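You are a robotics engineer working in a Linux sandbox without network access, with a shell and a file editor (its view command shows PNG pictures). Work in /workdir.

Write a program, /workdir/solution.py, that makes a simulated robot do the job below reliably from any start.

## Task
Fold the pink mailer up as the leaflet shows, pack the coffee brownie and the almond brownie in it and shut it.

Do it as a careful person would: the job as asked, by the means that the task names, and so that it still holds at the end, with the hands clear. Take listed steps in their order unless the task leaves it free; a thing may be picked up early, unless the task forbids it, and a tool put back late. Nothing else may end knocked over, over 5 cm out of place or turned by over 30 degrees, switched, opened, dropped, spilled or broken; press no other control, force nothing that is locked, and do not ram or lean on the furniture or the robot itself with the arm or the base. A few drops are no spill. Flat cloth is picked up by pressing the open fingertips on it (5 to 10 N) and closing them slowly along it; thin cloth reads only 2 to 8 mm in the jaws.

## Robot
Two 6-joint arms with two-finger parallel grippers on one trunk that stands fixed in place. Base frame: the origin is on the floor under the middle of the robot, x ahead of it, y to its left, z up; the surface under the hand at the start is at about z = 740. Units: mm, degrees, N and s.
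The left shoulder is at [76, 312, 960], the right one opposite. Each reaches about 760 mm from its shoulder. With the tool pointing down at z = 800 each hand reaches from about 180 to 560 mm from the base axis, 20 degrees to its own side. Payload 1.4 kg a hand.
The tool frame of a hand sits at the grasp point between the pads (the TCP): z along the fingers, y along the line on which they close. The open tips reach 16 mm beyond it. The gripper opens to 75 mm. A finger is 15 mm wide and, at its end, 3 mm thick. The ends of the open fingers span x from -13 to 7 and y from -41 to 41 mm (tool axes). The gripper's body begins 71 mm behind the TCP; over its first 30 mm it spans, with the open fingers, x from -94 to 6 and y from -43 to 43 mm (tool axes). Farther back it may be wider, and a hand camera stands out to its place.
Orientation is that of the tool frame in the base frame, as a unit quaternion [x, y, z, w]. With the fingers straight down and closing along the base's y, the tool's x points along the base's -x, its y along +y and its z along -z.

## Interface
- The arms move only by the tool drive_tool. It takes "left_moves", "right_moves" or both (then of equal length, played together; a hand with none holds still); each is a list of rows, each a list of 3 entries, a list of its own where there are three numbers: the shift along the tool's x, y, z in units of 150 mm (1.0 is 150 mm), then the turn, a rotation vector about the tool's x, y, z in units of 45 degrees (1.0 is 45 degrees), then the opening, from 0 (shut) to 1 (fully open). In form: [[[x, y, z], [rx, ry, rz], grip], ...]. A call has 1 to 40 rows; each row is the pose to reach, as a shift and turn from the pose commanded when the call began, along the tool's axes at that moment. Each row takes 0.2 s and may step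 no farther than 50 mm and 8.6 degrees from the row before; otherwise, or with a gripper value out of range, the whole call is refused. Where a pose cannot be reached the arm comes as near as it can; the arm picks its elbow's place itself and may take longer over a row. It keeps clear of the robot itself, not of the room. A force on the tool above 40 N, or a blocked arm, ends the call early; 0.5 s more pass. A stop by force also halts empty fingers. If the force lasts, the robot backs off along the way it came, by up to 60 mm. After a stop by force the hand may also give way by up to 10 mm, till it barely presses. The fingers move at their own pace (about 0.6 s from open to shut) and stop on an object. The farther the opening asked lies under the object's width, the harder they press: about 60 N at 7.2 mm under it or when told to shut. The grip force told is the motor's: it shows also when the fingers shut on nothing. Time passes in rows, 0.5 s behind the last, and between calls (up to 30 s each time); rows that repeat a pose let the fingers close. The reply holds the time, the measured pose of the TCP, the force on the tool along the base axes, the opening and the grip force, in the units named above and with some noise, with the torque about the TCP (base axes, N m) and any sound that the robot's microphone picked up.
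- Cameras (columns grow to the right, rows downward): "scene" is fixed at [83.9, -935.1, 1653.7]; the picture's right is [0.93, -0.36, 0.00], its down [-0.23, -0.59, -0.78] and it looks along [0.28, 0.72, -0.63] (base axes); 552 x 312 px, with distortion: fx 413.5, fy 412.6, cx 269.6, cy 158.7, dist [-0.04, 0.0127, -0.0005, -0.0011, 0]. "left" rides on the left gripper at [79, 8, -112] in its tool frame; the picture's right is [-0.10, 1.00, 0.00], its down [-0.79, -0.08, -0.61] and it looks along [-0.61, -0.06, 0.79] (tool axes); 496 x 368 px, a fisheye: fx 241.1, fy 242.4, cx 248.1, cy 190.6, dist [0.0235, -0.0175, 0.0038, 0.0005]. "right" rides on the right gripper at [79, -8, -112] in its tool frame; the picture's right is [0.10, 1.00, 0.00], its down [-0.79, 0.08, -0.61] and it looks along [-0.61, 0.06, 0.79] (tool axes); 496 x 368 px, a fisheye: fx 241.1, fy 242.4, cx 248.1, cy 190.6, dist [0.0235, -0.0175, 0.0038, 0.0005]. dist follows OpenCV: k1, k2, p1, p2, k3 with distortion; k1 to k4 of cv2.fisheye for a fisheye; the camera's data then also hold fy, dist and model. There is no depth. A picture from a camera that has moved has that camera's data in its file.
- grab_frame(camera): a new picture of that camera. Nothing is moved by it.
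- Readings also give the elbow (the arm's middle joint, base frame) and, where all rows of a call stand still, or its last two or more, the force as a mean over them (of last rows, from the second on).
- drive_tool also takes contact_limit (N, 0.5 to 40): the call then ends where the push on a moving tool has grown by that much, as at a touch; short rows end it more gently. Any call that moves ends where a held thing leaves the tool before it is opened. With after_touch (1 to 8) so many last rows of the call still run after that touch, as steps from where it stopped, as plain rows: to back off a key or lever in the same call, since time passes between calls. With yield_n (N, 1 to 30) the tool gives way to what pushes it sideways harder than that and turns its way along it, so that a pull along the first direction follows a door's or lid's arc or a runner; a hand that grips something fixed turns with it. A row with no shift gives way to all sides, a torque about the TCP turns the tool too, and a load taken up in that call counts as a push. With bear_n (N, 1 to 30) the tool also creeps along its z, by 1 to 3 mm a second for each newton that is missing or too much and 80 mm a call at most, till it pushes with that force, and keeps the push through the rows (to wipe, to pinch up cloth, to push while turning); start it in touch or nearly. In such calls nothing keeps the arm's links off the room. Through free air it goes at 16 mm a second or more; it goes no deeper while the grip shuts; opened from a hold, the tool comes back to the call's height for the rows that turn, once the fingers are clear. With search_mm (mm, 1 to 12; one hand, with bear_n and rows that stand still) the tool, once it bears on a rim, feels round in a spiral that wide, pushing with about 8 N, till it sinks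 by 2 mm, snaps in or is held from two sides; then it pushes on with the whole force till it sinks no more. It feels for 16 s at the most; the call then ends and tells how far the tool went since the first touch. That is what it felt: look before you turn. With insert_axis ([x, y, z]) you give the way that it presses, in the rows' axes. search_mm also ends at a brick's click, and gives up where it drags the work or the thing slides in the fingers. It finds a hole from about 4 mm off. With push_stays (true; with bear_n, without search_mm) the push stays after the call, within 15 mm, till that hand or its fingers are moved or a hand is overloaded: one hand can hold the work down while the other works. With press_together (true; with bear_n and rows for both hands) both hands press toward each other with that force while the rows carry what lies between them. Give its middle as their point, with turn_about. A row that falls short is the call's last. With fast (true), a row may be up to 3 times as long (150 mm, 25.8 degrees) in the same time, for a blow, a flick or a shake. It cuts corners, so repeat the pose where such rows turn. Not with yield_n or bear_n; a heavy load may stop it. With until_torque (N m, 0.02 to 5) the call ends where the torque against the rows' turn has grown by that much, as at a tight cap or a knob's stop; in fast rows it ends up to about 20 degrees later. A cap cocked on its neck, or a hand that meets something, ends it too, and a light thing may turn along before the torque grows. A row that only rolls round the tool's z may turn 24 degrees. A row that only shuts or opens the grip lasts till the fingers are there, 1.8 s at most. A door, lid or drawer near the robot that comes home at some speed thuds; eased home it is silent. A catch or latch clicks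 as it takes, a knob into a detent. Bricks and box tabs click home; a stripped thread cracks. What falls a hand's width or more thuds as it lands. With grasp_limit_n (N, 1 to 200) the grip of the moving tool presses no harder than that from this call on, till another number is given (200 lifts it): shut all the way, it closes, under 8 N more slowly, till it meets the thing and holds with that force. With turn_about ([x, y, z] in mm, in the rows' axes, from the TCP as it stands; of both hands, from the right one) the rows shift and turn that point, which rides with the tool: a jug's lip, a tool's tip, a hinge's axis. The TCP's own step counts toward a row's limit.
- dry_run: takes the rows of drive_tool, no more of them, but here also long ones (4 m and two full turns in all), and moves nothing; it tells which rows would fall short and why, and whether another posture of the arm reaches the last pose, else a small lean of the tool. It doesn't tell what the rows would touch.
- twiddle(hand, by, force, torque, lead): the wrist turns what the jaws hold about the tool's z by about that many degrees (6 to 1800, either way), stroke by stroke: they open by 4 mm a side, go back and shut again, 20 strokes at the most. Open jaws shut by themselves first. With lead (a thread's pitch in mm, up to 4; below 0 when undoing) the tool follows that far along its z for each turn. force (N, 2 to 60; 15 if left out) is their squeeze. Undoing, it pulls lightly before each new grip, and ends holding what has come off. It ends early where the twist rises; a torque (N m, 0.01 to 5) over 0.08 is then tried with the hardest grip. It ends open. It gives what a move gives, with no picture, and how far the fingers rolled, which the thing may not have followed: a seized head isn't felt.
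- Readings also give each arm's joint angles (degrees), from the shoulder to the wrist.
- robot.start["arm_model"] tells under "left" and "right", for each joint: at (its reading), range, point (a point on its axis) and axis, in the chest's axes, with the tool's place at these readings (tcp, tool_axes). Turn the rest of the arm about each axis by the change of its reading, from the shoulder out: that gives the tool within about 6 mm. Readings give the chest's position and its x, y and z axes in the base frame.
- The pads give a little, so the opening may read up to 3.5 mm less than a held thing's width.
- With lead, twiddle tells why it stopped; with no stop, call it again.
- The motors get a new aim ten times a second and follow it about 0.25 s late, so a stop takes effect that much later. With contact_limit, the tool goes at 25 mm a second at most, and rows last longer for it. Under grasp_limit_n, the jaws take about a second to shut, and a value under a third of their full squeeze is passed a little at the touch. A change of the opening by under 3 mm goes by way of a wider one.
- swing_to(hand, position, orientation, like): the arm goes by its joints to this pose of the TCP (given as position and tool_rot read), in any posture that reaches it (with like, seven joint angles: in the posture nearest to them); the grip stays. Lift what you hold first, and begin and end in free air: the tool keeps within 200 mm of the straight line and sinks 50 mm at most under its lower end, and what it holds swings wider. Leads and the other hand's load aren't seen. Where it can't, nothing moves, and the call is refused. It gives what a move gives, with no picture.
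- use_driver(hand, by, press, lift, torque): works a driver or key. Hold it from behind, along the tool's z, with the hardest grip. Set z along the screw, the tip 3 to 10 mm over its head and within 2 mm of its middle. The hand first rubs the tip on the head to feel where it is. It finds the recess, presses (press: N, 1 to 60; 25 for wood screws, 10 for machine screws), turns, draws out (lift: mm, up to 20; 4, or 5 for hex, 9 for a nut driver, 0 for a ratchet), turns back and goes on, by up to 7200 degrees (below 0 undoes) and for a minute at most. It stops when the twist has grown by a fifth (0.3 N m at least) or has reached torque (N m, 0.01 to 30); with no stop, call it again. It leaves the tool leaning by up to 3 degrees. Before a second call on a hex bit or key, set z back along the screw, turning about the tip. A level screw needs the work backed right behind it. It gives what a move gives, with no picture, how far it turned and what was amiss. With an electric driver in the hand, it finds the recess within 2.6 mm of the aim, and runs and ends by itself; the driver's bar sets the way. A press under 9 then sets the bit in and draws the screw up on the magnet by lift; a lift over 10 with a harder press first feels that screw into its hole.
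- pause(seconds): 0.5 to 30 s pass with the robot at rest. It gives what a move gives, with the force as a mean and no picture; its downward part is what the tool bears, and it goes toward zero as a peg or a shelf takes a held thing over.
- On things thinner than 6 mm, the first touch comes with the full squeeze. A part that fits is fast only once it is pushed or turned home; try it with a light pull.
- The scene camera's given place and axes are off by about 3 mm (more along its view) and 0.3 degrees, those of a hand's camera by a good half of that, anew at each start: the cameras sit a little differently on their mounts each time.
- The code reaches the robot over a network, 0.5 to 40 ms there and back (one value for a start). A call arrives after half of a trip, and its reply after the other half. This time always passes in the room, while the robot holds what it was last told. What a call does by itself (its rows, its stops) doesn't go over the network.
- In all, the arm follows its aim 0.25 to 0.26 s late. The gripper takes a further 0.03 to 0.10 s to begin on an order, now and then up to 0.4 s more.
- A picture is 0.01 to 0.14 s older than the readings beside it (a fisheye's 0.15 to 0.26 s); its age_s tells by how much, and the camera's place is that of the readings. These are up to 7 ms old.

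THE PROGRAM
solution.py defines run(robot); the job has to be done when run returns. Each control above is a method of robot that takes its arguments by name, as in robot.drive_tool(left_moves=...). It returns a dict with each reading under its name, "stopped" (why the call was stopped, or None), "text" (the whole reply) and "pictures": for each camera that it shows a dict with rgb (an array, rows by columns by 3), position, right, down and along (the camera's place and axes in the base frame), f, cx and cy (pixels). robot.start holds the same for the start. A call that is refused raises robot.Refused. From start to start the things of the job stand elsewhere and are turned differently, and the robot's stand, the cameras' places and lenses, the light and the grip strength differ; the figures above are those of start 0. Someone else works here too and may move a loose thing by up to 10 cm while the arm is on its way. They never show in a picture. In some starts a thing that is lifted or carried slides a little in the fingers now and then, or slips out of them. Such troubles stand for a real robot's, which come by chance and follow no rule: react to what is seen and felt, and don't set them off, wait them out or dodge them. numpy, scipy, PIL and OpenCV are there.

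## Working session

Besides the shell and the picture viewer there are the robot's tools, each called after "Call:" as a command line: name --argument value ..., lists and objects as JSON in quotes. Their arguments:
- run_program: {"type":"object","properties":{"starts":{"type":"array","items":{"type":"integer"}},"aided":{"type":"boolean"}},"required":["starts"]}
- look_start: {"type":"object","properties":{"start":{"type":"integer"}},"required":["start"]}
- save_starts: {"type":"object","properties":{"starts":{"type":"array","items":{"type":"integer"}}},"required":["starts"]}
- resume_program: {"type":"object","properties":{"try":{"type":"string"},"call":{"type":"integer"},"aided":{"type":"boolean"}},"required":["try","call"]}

Start 0 reads:
t: 0.0
left_position: [316.9, 531.1, 951.9]
left_tool_rot: [-0.005, 1.0, 0.007, 0.002]
left_contact_force: [0.2, -0.3, 0.2]
left_moment: [0.01, 0.0, -0.01]
left_finger_gap: 75.0
left_grasp_force: 0.1
left_joint angles: [-37.4, 23.4, 0.0, 82.6, 73.4, 90.5, -36.8]
left_elbow: [158.9, 376.1, 1202.2]
right_position: [302.9, -138.0, 982.5]
right_tool_rot: [-0.003, 1.0, 0.003, -0.003]
right_contact_force: [-0.7, 0.3, -0.9]
right_moment: [0.03, 0.01, -0.03]
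right_finger_gap: 75.0
right_grasp_force: 0.0
right_joint angles: [29.2, 12.6, 0.0, 90.0, 77.4, 89.5, 28.8]
right_elbow: [128.0, -262.2, 1218.0]
chest position: [0.1, 0.1, 960.0]
chest axes: [[1.0, -0.0004, 0.0], [0.0004, 1.0, 0.0], [0.0, 0.0, 1.0]]
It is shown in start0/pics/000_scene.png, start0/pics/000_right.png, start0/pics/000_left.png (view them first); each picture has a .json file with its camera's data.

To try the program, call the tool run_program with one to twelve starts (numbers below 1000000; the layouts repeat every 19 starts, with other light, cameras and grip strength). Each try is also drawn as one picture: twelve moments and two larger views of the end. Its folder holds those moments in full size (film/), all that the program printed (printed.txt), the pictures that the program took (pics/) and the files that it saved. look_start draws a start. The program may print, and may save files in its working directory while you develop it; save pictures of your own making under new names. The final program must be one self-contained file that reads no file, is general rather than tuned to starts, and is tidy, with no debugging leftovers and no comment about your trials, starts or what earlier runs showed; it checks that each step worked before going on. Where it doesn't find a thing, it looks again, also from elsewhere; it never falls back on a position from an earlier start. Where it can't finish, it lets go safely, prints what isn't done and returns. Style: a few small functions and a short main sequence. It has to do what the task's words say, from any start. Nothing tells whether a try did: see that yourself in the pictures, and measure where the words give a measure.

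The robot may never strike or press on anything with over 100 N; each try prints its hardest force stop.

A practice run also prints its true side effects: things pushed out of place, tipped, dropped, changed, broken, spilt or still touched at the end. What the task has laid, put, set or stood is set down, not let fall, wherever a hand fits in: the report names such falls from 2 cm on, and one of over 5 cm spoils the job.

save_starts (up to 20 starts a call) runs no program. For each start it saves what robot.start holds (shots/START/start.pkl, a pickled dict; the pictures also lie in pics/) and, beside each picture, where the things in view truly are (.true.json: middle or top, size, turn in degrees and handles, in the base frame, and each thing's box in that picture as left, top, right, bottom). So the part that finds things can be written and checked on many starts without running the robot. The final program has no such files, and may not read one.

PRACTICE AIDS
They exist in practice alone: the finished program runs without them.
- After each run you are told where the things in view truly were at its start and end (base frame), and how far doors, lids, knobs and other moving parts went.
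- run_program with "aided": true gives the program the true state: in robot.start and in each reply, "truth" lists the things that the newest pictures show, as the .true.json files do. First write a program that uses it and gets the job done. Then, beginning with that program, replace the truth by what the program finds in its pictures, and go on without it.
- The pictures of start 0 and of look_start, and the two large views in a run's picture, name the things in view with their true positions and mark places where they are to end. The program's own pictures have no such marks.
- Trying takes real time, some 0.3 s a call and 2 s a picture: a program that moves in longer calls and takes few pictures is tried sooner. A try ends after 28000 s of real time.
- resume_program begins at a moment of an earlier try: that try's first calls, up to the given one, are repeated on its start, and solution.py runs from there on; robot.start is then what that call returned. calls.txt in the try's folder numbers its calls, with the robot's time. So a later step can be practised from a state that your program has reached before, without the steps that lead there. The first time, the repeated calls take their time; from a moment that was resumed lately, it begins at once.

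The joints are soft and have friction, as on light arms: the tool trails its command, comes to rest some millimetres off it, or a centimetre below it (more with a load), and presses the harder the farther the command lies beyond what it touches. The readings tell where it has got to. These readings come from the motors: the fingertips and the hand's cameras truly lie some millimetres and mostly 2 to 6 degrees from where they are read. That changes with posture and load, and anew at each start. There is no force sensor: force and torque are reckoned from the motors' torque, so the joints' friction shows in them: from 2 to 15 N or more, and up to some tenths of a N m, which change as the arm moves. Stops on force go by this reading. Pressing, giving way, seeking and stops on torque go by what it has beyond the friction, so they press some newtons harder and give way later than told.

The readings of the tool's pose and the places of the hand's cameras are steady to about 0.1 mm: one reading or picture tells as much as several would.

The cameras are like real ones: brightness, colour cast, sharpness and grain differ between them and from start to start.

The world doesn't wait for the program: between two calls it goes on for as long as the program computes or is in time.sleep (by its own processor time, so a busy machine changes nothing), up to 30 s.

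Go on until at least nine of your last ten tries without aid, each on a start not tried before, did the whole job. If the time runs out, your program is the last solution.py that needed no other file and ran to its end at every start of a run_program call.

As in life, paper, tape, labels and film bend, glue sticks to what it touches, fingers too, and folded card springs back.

```bash
cd /workdir; ls -laR . | head -50; for f in start0/pics/*.json; do echo $f; cat $f; echo; done; nproc; free -g; python3 -V
```

```text
.:
total 16
drwxr-xr-x  4 agent agent 4096 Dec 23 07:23 .
drwxr-xr-x 22 root  root  4096 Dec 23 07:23 ..
drwxr-xr-x  2 agent agent 4096 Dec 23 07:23 pics
drwxr-xr-x  3 agent agent 4096 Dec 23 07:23 start0

./pics:
total 8
drwxr-xr-x 2 agent agent 4096 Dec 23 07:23 .
drwxr-xr-x 4 agent agent 4096 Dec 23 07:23 ..

./start0:
total 12
drwxr-xr-x 3 agent agent 4096 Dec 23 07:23 .
drwxr-xr-x 4 agent agent 4096 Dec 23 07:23 ..
drwxr-xr-x 2 agent agent 4096 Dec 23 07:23 pics

./start0/pics:
total 724
drwxr-xr-x 2 agent agent   4096 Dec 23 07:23 .
drwxr-xr-x 3 agent agent   4096 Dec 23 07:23 ..
-rw-r--r-- 1 agent agent    273 Jan  1  1970 000_left.json
-rw-r--r-- 1 agent agent 227899 Jan  1  1970 000_left.png
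-rw-r--r-- 1 agent agent    270 Jan  1  1970 000_right.json
-rw-r--r-- 1 agent agent 245359 Jan  1  1970 000_right.png
-rw-r--r-- 1 agent agent    273 Jan  1  1970 000_scene.json
-rw-r--r-- 1 agent agent 244963 Jan  1  1970 000_scene.png
start0/pics/000_left.json
{"position": [237.7, 536.2, 1064.0], "right": [0.0871, 0.9961, 0.0136], "down": [0.7861, -0.0772, 0.6132], "along": [0.6119, -0.0427, -0.7898], "f": 241.1, "cx": 248.1, "cy": 190.6, "fy": 242.4, "dist": [0.0235, -0.0175, 0.0038, 0.0005], "model": "fisheye", "age_s": 0.186}
start0/pics/000_right.json
{"position": [225.1, -148.2, 1094.7], "right": [-0.104, 0.9946, 0.0078], "down": [0.7902, 0.0779, 0.6079], "along": [0.604, 0.0694, -0.794], "f": 241.1, "cx": 248.1, "cy": 190.6, "fy": 242.4, "dist": [0.0235, -0.0175, 0.0038, 0.0005], "model": "fisheye", "age_s": 0.199}
start0/pics/000_scene.json
{"position": [83.9, -935.1, 1653.7], "right": [0.934, -0.3573, 0.0], "down": [-0.2254, -0.5892, -0.7759], "along": [0.2772, 0.7247, -0.6308], "f": 413.5, "cx": 269.6, "cy": 158.7, "fy": 412.6, "dist": [-0.04, 0.0127, -0.0005, -0.0011, 0], "model": "radial", "age_s": 0.026}
2
               total        used        free      shared  buff/cache   available
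Mem:               3           0           3           0           0           3
Swap:              0           0           0
Python 3.13.15
```

View /workdir/start0/pics/000_scene.png

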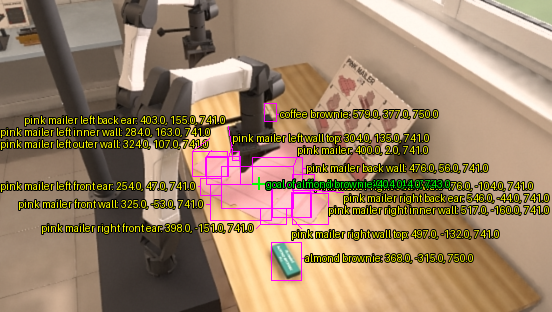

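View /workdir/start0/pics/000_right.png

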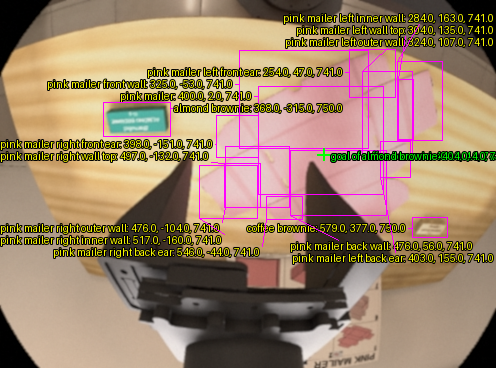

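View /workdir/start0/pics/000_left.png

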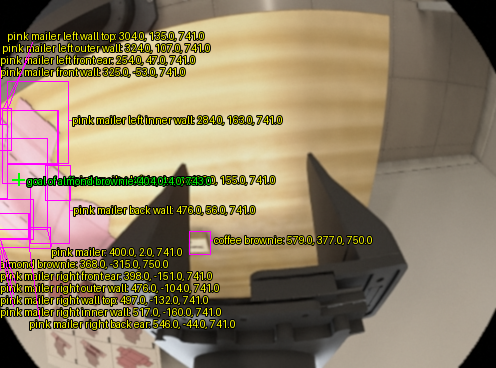

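Call:
save_starts --starts '[0,1,2,3,4,5,6,7,8,9,10,11,12,13,14,15,16,17,18]'

```text
shots/0: start.pkl, pics/000_scene.true.json, pics/000_right.true.json, pics/000_left.true.json
shots/1: start.pkl, pics/000_scene.true.json, pics/000_right.true.json, pics/000_left.true.json
shots/2: start.pkl, pics/000_scene.true.json, pics/000_right.true.json, pics/000_left.true.json
shots/3: start.pkl, pics/000_scene.true.json, pics/000_right.true.json, pics/000_left.true.json
shots/4: start.pkl, pics/000_scene.true.json, pics/000_right.true.json, pics/000_left.true.json
shots/5: start.pkl, pics/000_scene.true.json, pics/000_right.true.json, pics/000_left.true.json
shots/6: start.pkl, pics/000_scene.true.json, pics/000_right.true.json, pics/000_left.true.json
shots/7: start.pkl, pics/000_scene.true.json, pics/000_right.true.json, pics/000_left.true.json
shots/8: start.pkl, pics/000_scene.true.json, pics/000_right.true.json, pics/000_left.true.json
shots/9: start.pkl, pics/000_scene.true.json, pics/000_right.true.json, pics/000_left.true.json
shots/10: start.pkl, pics/000_scene.true.json, pics/000_right.true.json, pics/000_left.true.json
shots/11: start.pkl, pics/000_scene.true.json, pics/000_right.true.json, pics/000_left.true.json
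shots/12: start.pkl, pics/000_scene.true.json, pics/000_right.true.json, pics/000_left.true.json
shots/13: start.pkl, pics/000_scene.true.json, pics/000_right.true.json, pics/000_left.true.json
shots/14: start.pkl, pics/000_scene.true.json, pics/000_right.true.json, pics/000_left.true.json
shots/15: start.pkl, pics/000_scene.true.json, pics/000_right.true.json, pics/000_left.true.json
shots/16: start.pkl, pics/000_scene.true.json, pics/000_right.true.json, pics/000_left.true.json
shots/17: start.pkl, pics/000_scene.true.json, pics/000_right.true.json, pics/000_left.true.json
shots/18: start.pkl, pics/000_scene.true.json, pics/000_right.true.json, pics/000_left.true.json
```

```bash
cd /workdir; ls -la . shots/0 shots/0/pics; cat shots/0/pics/000_scene.true.json; python3 -c "
import pickle
d=pickle.load(open('shots/0/start.pkl','rb'))
for k,v in d.items():
    if k=='pictures':
        for c,p in v.items(): print(c,{a:(b if a!='rgb' else b.shape) for a,b in p.items()})
    else: print(k,':',v)
"; pip list 2>/dev/null
```

```text
.:
total 20
drwxr-xr-x  5 agent agent 4096 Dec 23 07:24 .
drwxr-xr-x 22 root  root  4096 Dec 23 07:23 ..
drwxr-xr-x  2 agent agent 4096 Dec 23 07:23 pics
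drwxr-xr-x 21 agent agent 4096 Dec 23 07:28 shots
drwxr-xr-x  3 agent agent 4096 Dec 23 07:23 start0

shots/0:
total 1592
drwxr-xr-x  3 agent agent    4096 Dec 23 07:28 .
drwxr-xr-x 21 agent agent    4096 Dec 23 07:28 ..
drwxr-xr-x  2 agent agent    4096 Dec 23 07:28 pics
-rw-r--r--  1 agent agent 1616820 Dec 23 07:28 start.pkl

shots/0/pics:
total 672
drwxr-xr-x 2 agent agent   4096 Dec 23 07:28 .
drwxr-xr-x 3 agent agent   4096 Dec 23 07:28 ..
-rw-r--r-- 1 agent agent    273 Jan  1  1970 000_left.json
-rw-r--r-- 1 agent agent 201670 Jan  1  1970 000_left.png
-rw-r--r-- 1 agent agent   3447 Jan  1  1970 000_left.true.json
-rw-r--r-- 1 agent agent    270 Jan  1  1970 000_right.json
-rw-r--r-- 1 agent agent 219403 Jan  1  1970 000_right.png
-rw-r--r-- 1 agent agent   3468 Jan  1  1970 000_right.true.json
-rw-r--r-- 1 agent agent    273 Jan  1  1970 000_scene.json
-rw-r--r-- 1 agent agent 225393 Jan  1  1970 000_scene.png
-rw-r--r-- 1 agent agent   3475 Jan  1  1970 000_scene.true.json
{"time_s": 0.0, "things": [{"name": "pink mailer", "centre": [400.0, 2.0, 741.0], "size": [196.0, 123.0, 3.0], "yaw": -54.0, "tilt": 0, "foot_top_z": [740.0, 743.0], "box": [221, 166, 293, 208]}, {"name": "coffee brownie", "centre": [579.0, 377.0, 750.0], "size": [105.0, 40.0, 20.0], "yaw": 87.0, "tilt": 0, "foot_top_z": [740.0, 760.0], "box": [264, 103, 276, 121]}, {"name": "pink mailer inside", "top": [404.0, 4.0, 743.0], "size": [152.0, 96.0], "yaw": -54.0}, {"name": "almond brownie", "centre": [368.0, -315.0, 750.0], "size": [105.0, 40.0, 20.0], "yaw": -88.0, "tilt": 0, "foot_top_z": [740.0, 760.0], "box": [271, 242, 301, 280]}, {"name": "pink mailer front wall", "centre": [325.0, -53.0, 741.0], "moves": "turns", "axis": [-0.59, 0.81, 0.0], "pivot": [350.0, -34.0, 741.0], "now": 0.0, "shut_open":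 [90.0, 0.0], "box": [210, 184, 271, 220]}, {"name": "pink mailer right front ear", "centre": [398.0, -151.0, 741.0], "handles": [[414.0, -167.0, 741.0]], "moves": "turns", "axis": [-0.81, -0.59, 0.0], "pivot": [380.0, -130.0, 741.0], "now": -0.0, "shut_open": [90.0, 0.0], "box": [260, 208, 286, 224]}, {"name": "pink mailer right outer wall", "centre": [476.0, -104.0, 741.0], "moves": "turns", "axis": [-0.81, -0.59, 0.0], "pivot": [458.0, -78.0, 741.0], "now": 0.0, "shut_open": [90.0, 0.0], "box": [272, 185, 310, 217]}, {"name": "pink mailer left front ear", "centre": [254.0, 47.0, 741.0], "handles": [[245.0, 67.0, 741.0]], "moves": "turns", "axis": [0.81, 0.59, 0.0], "pivot": [269.0, 24.0, 741.0], "now": -0.0, "shut_open": [90.0, 0.0], "box": [200, 178, 221, 195]}, {"name": "pink mailer right wall top", "centre": [497.0, -132.0, 741.0], "moves": "turns", "axis": [-0.81, -0.59, 0.0], "pivot": [495.0, -129.0, 741.0], "now": 0.0, "shut_open": [90.0, 0.0], "box": [291, 192, 311, 217]}, {"name": "pink mailer right inner wall", "centre": [517.0, -160.0, 741.0], "handles": [[530.0, -179.0, 741.0]], "moves": "turns", "axis": [-0.81, -0.59, 0.0], "pivot": [499.0, -135.0, 741.0], "now": 0.0, "shut_open": [90.0, 0.0], "box": [292, 193, 328, 224]}, {"name": "pink mailer left outer wall", "centre": [324.0, 107.0, 741.0], "moves": "turns", "axis": [0.81, 0.59, 0.0], "pivot": [343.0, 81.0, 741.0], "now": 0.0, "shut_open": [90.0, 0.0], "box": [206, 156, 240, 184]}, {"name": "pink mailer back wall", "centre": [476.0, 56.0, 741.0], "moves": "turns", "axis": [0.59, -0.81, 0.0], "pivot": [450.0, 38.0, 741.0], "now": -0.0, "shut_open": [90.0, 0.0], "box": [252, 157, 302, 184]}, {"name": "pink mailer right back ear", "centre": [546.0, -44.0, 741.0], "handles": [[556.0, -64.0, 741.0]], "moves":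 "turns", "axis": [-0.81, -0.59, 0.0], "pivot": [532.0, -20.0, 741.0], "now": 0.0, "shut_open": [90.0, 0.0], "box": [292, 174, 314, 190]}, {"name": "pink mailer left wall top", "centre": [304.0, 135.0, 741.0], "moves": "turns", "axis": [0.81, 0.59, 0.0], "pivot": [306.0, 132.0, 741.0], "now": 0.0, "shut_open": [90.0, 0.0], "box": [205, 157, 228, 176]}, {"name": "pink mailer left inner wall", "centre": [284.0, 163.0, 741.0], "handles": [[270.0, 182.0, 741.0]], "moves": "turns", "axis": [0.81, 0.59, 0.0], "pivot": [302.0, 138.0, 741.0], "now": 0.0, "shut_open": [90.0, 0.0], "box": [192, 151, 227, 176]}, {"name": "pink mailer left back ear", "centre": [403.0, 155.0, 741.0], "handles": [[387.0, 170.0, 741.0]], "moves": "turns", "axis": [0.81, 0.59, 0.0], "pivot": [421.0, 133.0, 741.0], "now": 0.0, "shut_open": [90.0, 0.0], "box": [232, 151, 239, 160]}]}stopped : None
text : t: 0.0
left_position: [316.9, 531.1, 951.9]
left_tool_rot: [-0.005, 1.0, 0.007, 0.002]
left_contact_force: [0.2, -0.3, 0.2]
left_moment: [0.01, 0.0, -0.01]
left_finger_gap: 75.0
left_grasp_force: 0.1
left_joint angles: [-37.4, 23.4, 0.0, 82.6, 73.4, 90.5, -36.8]
left_elbow: [158.9, 376.1, 1202.2]
right_position: [302.9, -138.0, 982.5]
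right_tool_rot: [-0.003, 1.0, 0.003, -0.003]
right_contact_force: [-0.7, 0.3, -0.9]
right_moment: [0.03, 0.01, -0.03]
right_finger_gap: 75.0
right_grasp_force: 0.0
right_joint angles: [29.2, 12.6, 0.0, 90.0, 77.4, 89.5, 28.8]
right_elbow: [128.0, -262.2, 1218.0]
chest position: [0.1, 0.1, 960.0]
chest axes: [[1.0, -0.0004, 0.0], [0.0004, 1.0, 0.0], [0.0, 0.0, 1.0]]
t : 0.0
left_position : [316.9, 531.1, 951.9]
left_tool_rot : [-0.005, 1.0, 0.007, 0.002]
left_contact_force : [0.2, -0.3, 0.2]
left_moment : [0.01, 0.0, -0.01]
left_finger_gap : 75.0
left_grasp_force : 0.1
left_joint angles : [-37.4, 23.4, 0.0, 82.6, 73.4, 90.5, -36.8]
left_elbow : [158.9, 376.1, 1202.2]
right_position : [302.9, -138.0, 982.5]
right_tool_rot : [-0.003, 1.0, 0.003, -0.003]
right_contact_force : [-0.7, 0.3, -0.9]
right_moment : [0.03, 0.01, -0.03]
right_finger_gap : 75.0
right_grasp_force : 0.0
right_joint angles : [29.2, 12.6, 0.0, 90.0, 77.4, 89.5, 28.8]
right_elbow : [128.0, -262.2, 1218.0]
chest position : [0.1, 0.1, 960.0]
chest axes : [[1.0, -0.0004, 0.0], [0.0004, 1.0, 0.0], [0.0, 0.0, 1.0]]
scene {'position': array([  83.9, -935.1, 1653.7]), 'right': array([ 0.934 , -0.3573,  0.    ]), 'down': array([-0.2254, -0.5892, -0.7759]), 'along': array([ 0.2772,  0.7247, -0.6308]), 'f': 413.5, 'cx': 269.6, 'cy': 158.7, 'fy': 412.6, 'dist': array([-0.04  ,  0.0127, -0.0005, -0.0011,  0.    ]), 'model': 'radial', 'age_s': 0.026, 'rgb': (312, 552, 3)}
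right {'position': array([ 225.1, -148.2, 1094.7]), 'right': array([-0.104 ,  0.9946,  0.0078]), 'down': array([0.7902, 0.0779, 0.6079]), 'along': array([ 0.604 ,  0.0694, -0.794 ]), 'f': 241.1, 'cx': 248.1, 'cy': 190.6, 'fy': 242.4, 'dist': array([ 0.0235, -0.0175,  0.0038,  0.0005]), 'model': 'fisheye', 'age_s': 0.199, 'rgb': (368, 496, 3)}
left {'position': array([ 237.7,  536.2, 1064. ]), 'right': array([0.0871, 0.9961, 0.0136]), 'down': array([ 0.7861, -0.0772,  0.6132]), 'along': array([ 0.6119, -0.0427, -0.7898]), 'f': 241.1, 'cx': 248.1, 'cy': 190.6, 'fy': 242.4, 'dist': array([ 0.0235, -0.0175,  0.0038,  0.0005]), 'model': 'fisheye', 'age_s': 0.186, 'rgb': (368, 496, 3)}
arm_model : {'left': {'at': [-37.38, 23.42, 0.0, 82.58, 73.37, 90.53, -36.78], 'range': [[-148.0, 173.0], [-88.0, 118.0], [0.0, 0.0], [2.0, 175.0], [-88.0, 88.0], [2.0, 178.0], [-118.0, 118.0]], 'point': [[60.0, 300.0, -40.9], [75.9, 312.1, 0.0], [75.9, 312.1, 0.0], [159.3, 375.8, 242.3], [359.6, 528.8, 232.4], [391.6, 553.3, 158.9], [360.3, 529.8, 123.1]], 'axis': [[0.0, 0.0, -1.0], [-0.607, 0.7947, 0.0], [0.0, 0.0, 0.0], [-0.607, 0.7947, 0.0], [-0.607, 0.7947, 0.0], [0.7946, 0.607, 0.0111], [-0.0032, -0.0141, 0.9999]], 'slides': [False, False, False, False, False, False, False], 'tcp': [316.8, 531.2, -8.0], 'tool_axes': [[-0.9999, -0.0104, -0.0034], [-0.0104, 0.9998, 0.0141], [0.0032, 0.0141, -0.9999]]}, 'right': {'at': [29.23, 12.65, 0.0, 90.0, 77.42, 89.46, 28.85], 'range': [[-148.0, 173.0], [-88.0, 118.0], [0.0, 0.0], [2.0, 175.0], [-88.0, 88.0], [2.0, 178.0], [-118.0, 118.0]], 'point': [[60.0, -300.0, -40.9], [77.4, -290.2, 0.0], [77.4, -290.2, 0.0], [127.9, -262.0, 257.6], [347.9, -138.8, 262.5], [382.4, -119.6, 188.5], [347.7, -138.6, 153.2]], 'axis': [[0.0, 0.0, 1.0], [-0.4884, 0.8726,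 0.0], [0.0, 0.0, 0.0], [-0.4884, 0.8726, 0.0], [-0.4884, 0.8726, 0.0], [-0.8726, -0.4884, 0.0011], [-0.0056, 0.0076, -1.0]], 'slides': [False, False, False, False, False, False, False], 'tcp': [303.0, -137.9, 22.5], 'tool_axes': [[-1.0, -0.0068, 0.0055], [-0.0067, 0.9999, 0.0077], [-0.0056, 0.0076, -1.0]]}}
```

```bash
cd /workdir; mkdir -p v; python3 -c "
import cv2,numpy as np
for s in [0]:
    for c in ['scene','right','left']:
        im=cv2.imread(f'shots/{s}/pics/000_{c}.png')
        cv2.imwrite(f'v/{s}_{c}.png',cv2.resize(im,None,fx=3,fy=3,interpolation=cv2.INTER_CUBIC))
ims=[cv2.imread(f'shots/{s}/pics/000_scene.png') for s in range(19)]
ims.append(ims[0]*0)
cv2.imwrite('v/all_scene.png',np.vstack([np.hstack(ims[i*4:i*4+4]) for i in range(5)]))
"
python3 -c "
import json,pickle
for s in range(19):
    T={}
    for c in ['scene','right','left']:
        for t in json.load(open(f'shots/{s}/pics/000_{c}.true.json'))['things']: T[t['name']]=t
    d=pickle.load(open(f'shots/{s}/start.pkl','rb'))
    print(s,[(n,t.get('centre',t.get('top')),t['size'],t['yaw']) for n,t in T.items() if 'size' in t], len(T))
    print('   ',d['left_position'],d['right_position'],d['pictures']['scene']['position'],d['chest position'])
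"; python3 -c "import scipy,cv2,PIL,numpy;print(scipy.__version__,cv2.__version__,numpy.__version__)"; python3 -c "import mujoco"; python3 -c "import matplotlib"
```

```text
0 [('pink mailer', [400.0, 2.0, 741.0], [196.0, 123.0, 3.0], -54.0), ('coffee brownie', [579.0, 377.0, 750.0], [105.0, 40.0, 20.0], 87.0), ('pink mailer inside', [404.0, 4.0, 743.0], [152.0, 96.0], -54.0), ('almond brownie', [368.0, -315.0, 750.0], [105.0, 40.0, 20.0], -88.0)] 16
    [316.9, 531.1, 951.9] [302.9, -138.0, 982.5] [  83.9 -935.1 1653.7] [0.1, 0.1, 960.0]
1 [('pink mailer', [492.0, 25.0, 741.0], [196.0, 123.0, 3.0], 150.0), ('coffee brownie', [476.0, 356.0, 750.0], [105.0, 40.0, 20.0], -124.0), ('pink mailer inside', [490.0, 22.0, 743.0], [152.0, 96.0], 150.0), ('almond brownie', [454.0, -319.0, 750.0], [105.0, 40.0, 20.0], -42.0)] 16
    [316.5, 538.0, 952.7] [261.6, -76.7, 1013.4] [ 322.3 -696.7 1431.8] [-0.2, -0.0, 960.0]
2 [('pink mailer', [471.0, 151.0, 741.0], [196.0, 123.0, 3.0], -177.0), ('coffee brownie', [480.0, 472.0, 750.0], [105.0, 40.0, 20.0], -114.0), ('pink mailer inside', [471.0, 147.0, 743.0], [152.0, 96.0], -177.0), ('almond brownie', [557.0, -247.0, 750.0], [105.0, 40.0, 20.0], -86.0)] 8
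    [257.0, 588.1, 952.5] [298.3, -403.6, 947.7] [ 230.1 -521.2 1657.9] [-0.1, 0.0, 960.1]
3 [('pink mailer', [332.0, 41.0, 741.0], [196.0, 123.0, 3.0], -109.0), ('coffee brownie', [382.0, 381.0, 750.0], [105.0, 40.0, 20.0], -10.0), ('pink mailer inside', [336.0, 40.0, 743.0], [152.0, 96.0], -109.0), ('almond brownie', [248.0, -312.0, 750.0], [105.0, 40.0, 20.0], -37.0)] 16
    [283.7, 177.4, 1012.6] [324.5, -70.2, 950.6] [ 112.2  719.8 1483.1] [0.0, 0.1, 960.1]
4 [('pink mailer', [408.0, -47.0, 741.0], [196.0, 123.0, 3.0], -69.0), ('coffee brownie', [520.0, 332.0, 750.0], [105.0, 40.0, 20.0], -178.0), ('pink mailer inside', [412.0, -46.0, 743.0], [152.0, 96.0], -69.0), ('almond brownie', [397.0, -311.0, 750.0], [105.0, 40.0, 20.0], -173.0)] 16
    [337.4, 508.7, 951.8] [338.2, -202.1, 949.8] [ 242.2  657.4 1652.7] [0.0, -0.1, 960.1]
5 [('pink mailer', [449.0, 18.0, 741.0], [196.0, 123.0, 3.0], 162.0), ('coffee brownie', [590.0, 251.0, 750.0], [105.0, 40.0, 20.0], -153.0), ('pink mailer inside', [448.0, 15.0, 743.0], [152.0, 96.0], 162.0), ('almond brownie', [445.0, -410.0, 750.0], [105.0, 40.0, 20.0], 100.0)] 16
    [270.1, 452.7, 1013.7] [294.3, -154.7, 987.0] [ 153.3 -779.2 1390.9] [0.0, -0.0, 960.1]
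6 [('pink mailer', [459.0, 5.0, 741.0], [196.0, 123.0, 3.0], -90.0), ('coffee brownie', [455.0, 380.0, 750.0], [105.0, 40.0, 20.0], -159.0), ('pink mailer inside', [463.0, 5.0, 743.0], [152.0, 96.0], -90.0), ('almond brownie', [607.0, -328.0, 750.0], [105.0, 40.0, 20.0], -67.0)] 16
    [347.0, 185.8, 950.4] [267.6, -458.0, 971.8] [-112.8 1256.5 1858.3] [-0.1, -0.1, 960.0]
7 [('pink mailer', [331.0, 7.0, 741.0], [196.0, 123.0, 3.0], -101.0), ('coffee brownie', [500.0, 230.0, 750.0], [105.0, 40.0, 20.0], -65.0), ('pink mailer inside', [335.0, 6.0, 743.0], [152.0, 96.0], -101.0), ('almond brownie', [292.0, -304.0, 750.0], [105.0, 40.0, 20.0], -6.0)] 16
    [331.0, 515.5, 951.1] [293.6, -157.3, 1018.3] [ 191.5 -682.5 1435.5] [-0.1, -0.2, 960.1]
8 [('pink mailer', [425.0, 100.0, 741.0], [196.0, 123.0, 3.0], -96.0), ('coffee brownie', [547.0, 496.0, 750.0], [105.0, 40.0, 20.0], -178.0), ('pink mailer inside', [429.0, 99.0, 743.0], [152.0, 96.0], -96.0), ('almond brownie', [453.0, -261.0, 750.0], [105.0, 40.0, 20.0], 38.0)] 10
    [220.3, 507.5, 992.3] [367.8, -456.4, 950.5] [ -11.3 -737.7 1896.7] [-0.1, 0.0, 960.0]
9 [('pink mailer', [249.0, 32.0, 741.0], [196.0, 123.0, 3.0], -97.0), ('coffee brownie', [300.0, 433.0, 750.0], [105.0, 40.0, 20.0], 175.0), ('pink mailer inside', [253.0, 32.0, 743.0], [152.0, 96.0], -97.0), ('almond brownie', [431.0, -300.0, 750.0], [105.0, 40.0, 20.0], 26.0)] 16
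    [336.8, 205.8, 976.1] [267.7, -54.4, 989.2] [ 110.3  769.8 1457.8] [-0.2, -0.1, 960.0]
10 [('pink mailer', [333.0, 102.0, 741.0], [196.0, 123.0, 3.0], -88.0), ('coffee brownie', [358.0, 381.0, 750.0], [105.0, 40.0, 20.0], 171.0), ('pink mailer inside', [337.0, 102.0, 743.0], [152.0, 96.0], -88.0), ('almond brownie', [562.0, -213.0, 750.0], [105.0, 40.0, 20.0], 58.0)] 16
    [312.8, 241.1, 950.3] [369.4, -453.1, 951.6] [-114.2  931.6 1615.3] [-0.1, 0.1, 960.0]
11 [('pink mailer', [362.0, -17.0, 741.0], [196.0, 123.0, 3.0], -96.0), ('coffee brownie', [528.0, 272.0, 750.0], [105.0, 40.0, 20.0], 90.0), ('pink mailer inside', [366.0, -17.0, 743.0], [152.0, 96.0], -96.0), ('almond brownie', [318.0, -287.0, 750.0], [105.0, 40.0, 20.0], -1.0)] 16
    [376.8, 182.1, 951.3] [248.2, -112.2, 1019.3] [  77.3 -620.7 1474.9] [-0.0, -0.1, 960.1]
12 [('pink mailer', [337.0, -119.0, 741.0], [196.0, 123.0, 3.0], -9.0), ('coffee brownie', [323.0, 410.0, 750.0], [105.0, 40.0, 20.0], -45.0), ('pink mailer inside', [338.0, -115.0, 743.0], [152.0, 96.0], -9.0), ('almond brownie', [318.0, -401.0, 750.0], [105.0, 40.0, 20.0], 97.0)] 16
    [363.3, 464.3, 952.0] [316.0, -234.7, 950.6] [ 142.9 -816.5 1372.4] [0.0, -0.2, 959.8]
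13 [('pink mailer', [454.0, 100.0, 741.0], [196.0, 123.0, 3.0], -154.0), ('coffee brownie', [322.0, 466.0, 750.0], [105.0, 40.0, 20.0], 129.0), ('pink mailer inside', [456.0, 96.0, 743.0], [152.0, 96.0], -154.0), ('almond brownie', [392.0, -272.0, 750.0], [105.0, 40.0, 20.0], -20.0)] 16
    [345.0, 260.0, 950.9] [268.8, -45.6, 974.3] [ -166.  -1054.6  2013.4] [-0.0, 0.2, 960.0]
14 [('pink mailer', [475.0, 228.0, 741.0], [196.0, 123.0, 3.0], 143.0), ('coffee brownie', [444.0, 541.0, 750.0], [105.0, 40.0, 20.0], 91.0), ('pink mailer inside', [472.0, 224.0, 743.0], [152.0, 96.0], 143.0), ('almond brownie', [480.0, -241.0, 750.0], [105.0, 40.0, 20.0], 124.0)] 16
    [309.4, 341.7, 1018.5] [308.1, -372.6, 946.7] [  14.6 1094.6 1676.9] [0.1, -0.0, 960.0]
15 [('pink mailer', [359.0, 0.0, 741.0], [196.0, 123.0, 3.0], -55.0), ('coffee brownie', [364.0, 326.0, 750.0], [105.0, 40.0, 20.0], -106.0), ('pink mailer inside', [362.0, 2.0, 743.0], [152.0, 96.0], -55.0), ('almond brownie', [550.0, -306.0, 750.0], [105.0, 40.0, 20.0], -7.0)] 16
    [306.5, 126.3, 951.2] [262.9, -459.4, 989.8] [  29.4  697.  1357.2] [0.1, -0.1, 960.0]
16 [('pink mailer', [463.0, 158.0, 741.0], [196.0, 123.0, 3.0], -84.0), ('coffee brownie', [456.0, 499.0, 750.0], [105.0, 40.0, 20.0], 53.0), ('pink mailer inside', [467.0, 158.0, 743.0], [152.0, 96.0], -84.0), ('almond brownie', [698.0, -103.0, 750.0], [105.0, 40.0, 20.0], 130.0)] 16
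    [327.7, 346.0, 950.5] [303.2, -388.8, 946.7] [ 220.8 -514.8 1614.5] [-0.0, 0.0, 960.0]
17 [('pink mailer', [384.0, -31.0, 741.0], [196.0, 123.0, 3.0], -90.0), ('coffee brownie', [540.0, 257.0, 750.0], [105.0, 40.0, 20.0], 69.0), ('pink mailer inside', [388.0, -31.0, 743.0], [152.0, 96.0], -90.0), ('almond brownie', [364.0, -406.0, 750.0], [105.0, 40.0, 20.0], -140.0)] 16
    [347.4, 489.3, 951.7] [287.6, -168.8, 990.4] [  22.3  452.8 1727.4] [-0.1, -0.1, 959.9]
18 [('pink mailer', [282.0, -2.0, 741.0], [196.0, 123.0, 3.0], -55.0), ('coffee brownie', [220.0, 457.0, 750.0], [105.0, 40.0, 20.0], 1.0), ('pink mailer inside', [286.0, 0.0, 743.0], [152.0, 96.0], -55.0), ('almond brownie', [238.0, -272.0, 750.0], [105.0, 40.0, 20.0], -27.0)] 16
    [293.0, 557.3, 951.8] [267.5, -57.8, 949.8] [ -87.7 1031.2 1789. ] [-0.1, 0.0, 959.9]
1.16.1 4.12.0 2.3.5Traceback (most recent call last):
  File "<string>", line 1, in <module>
    import matplotlib
ModuleNotFoundError: No module named 'matplotlib'
```

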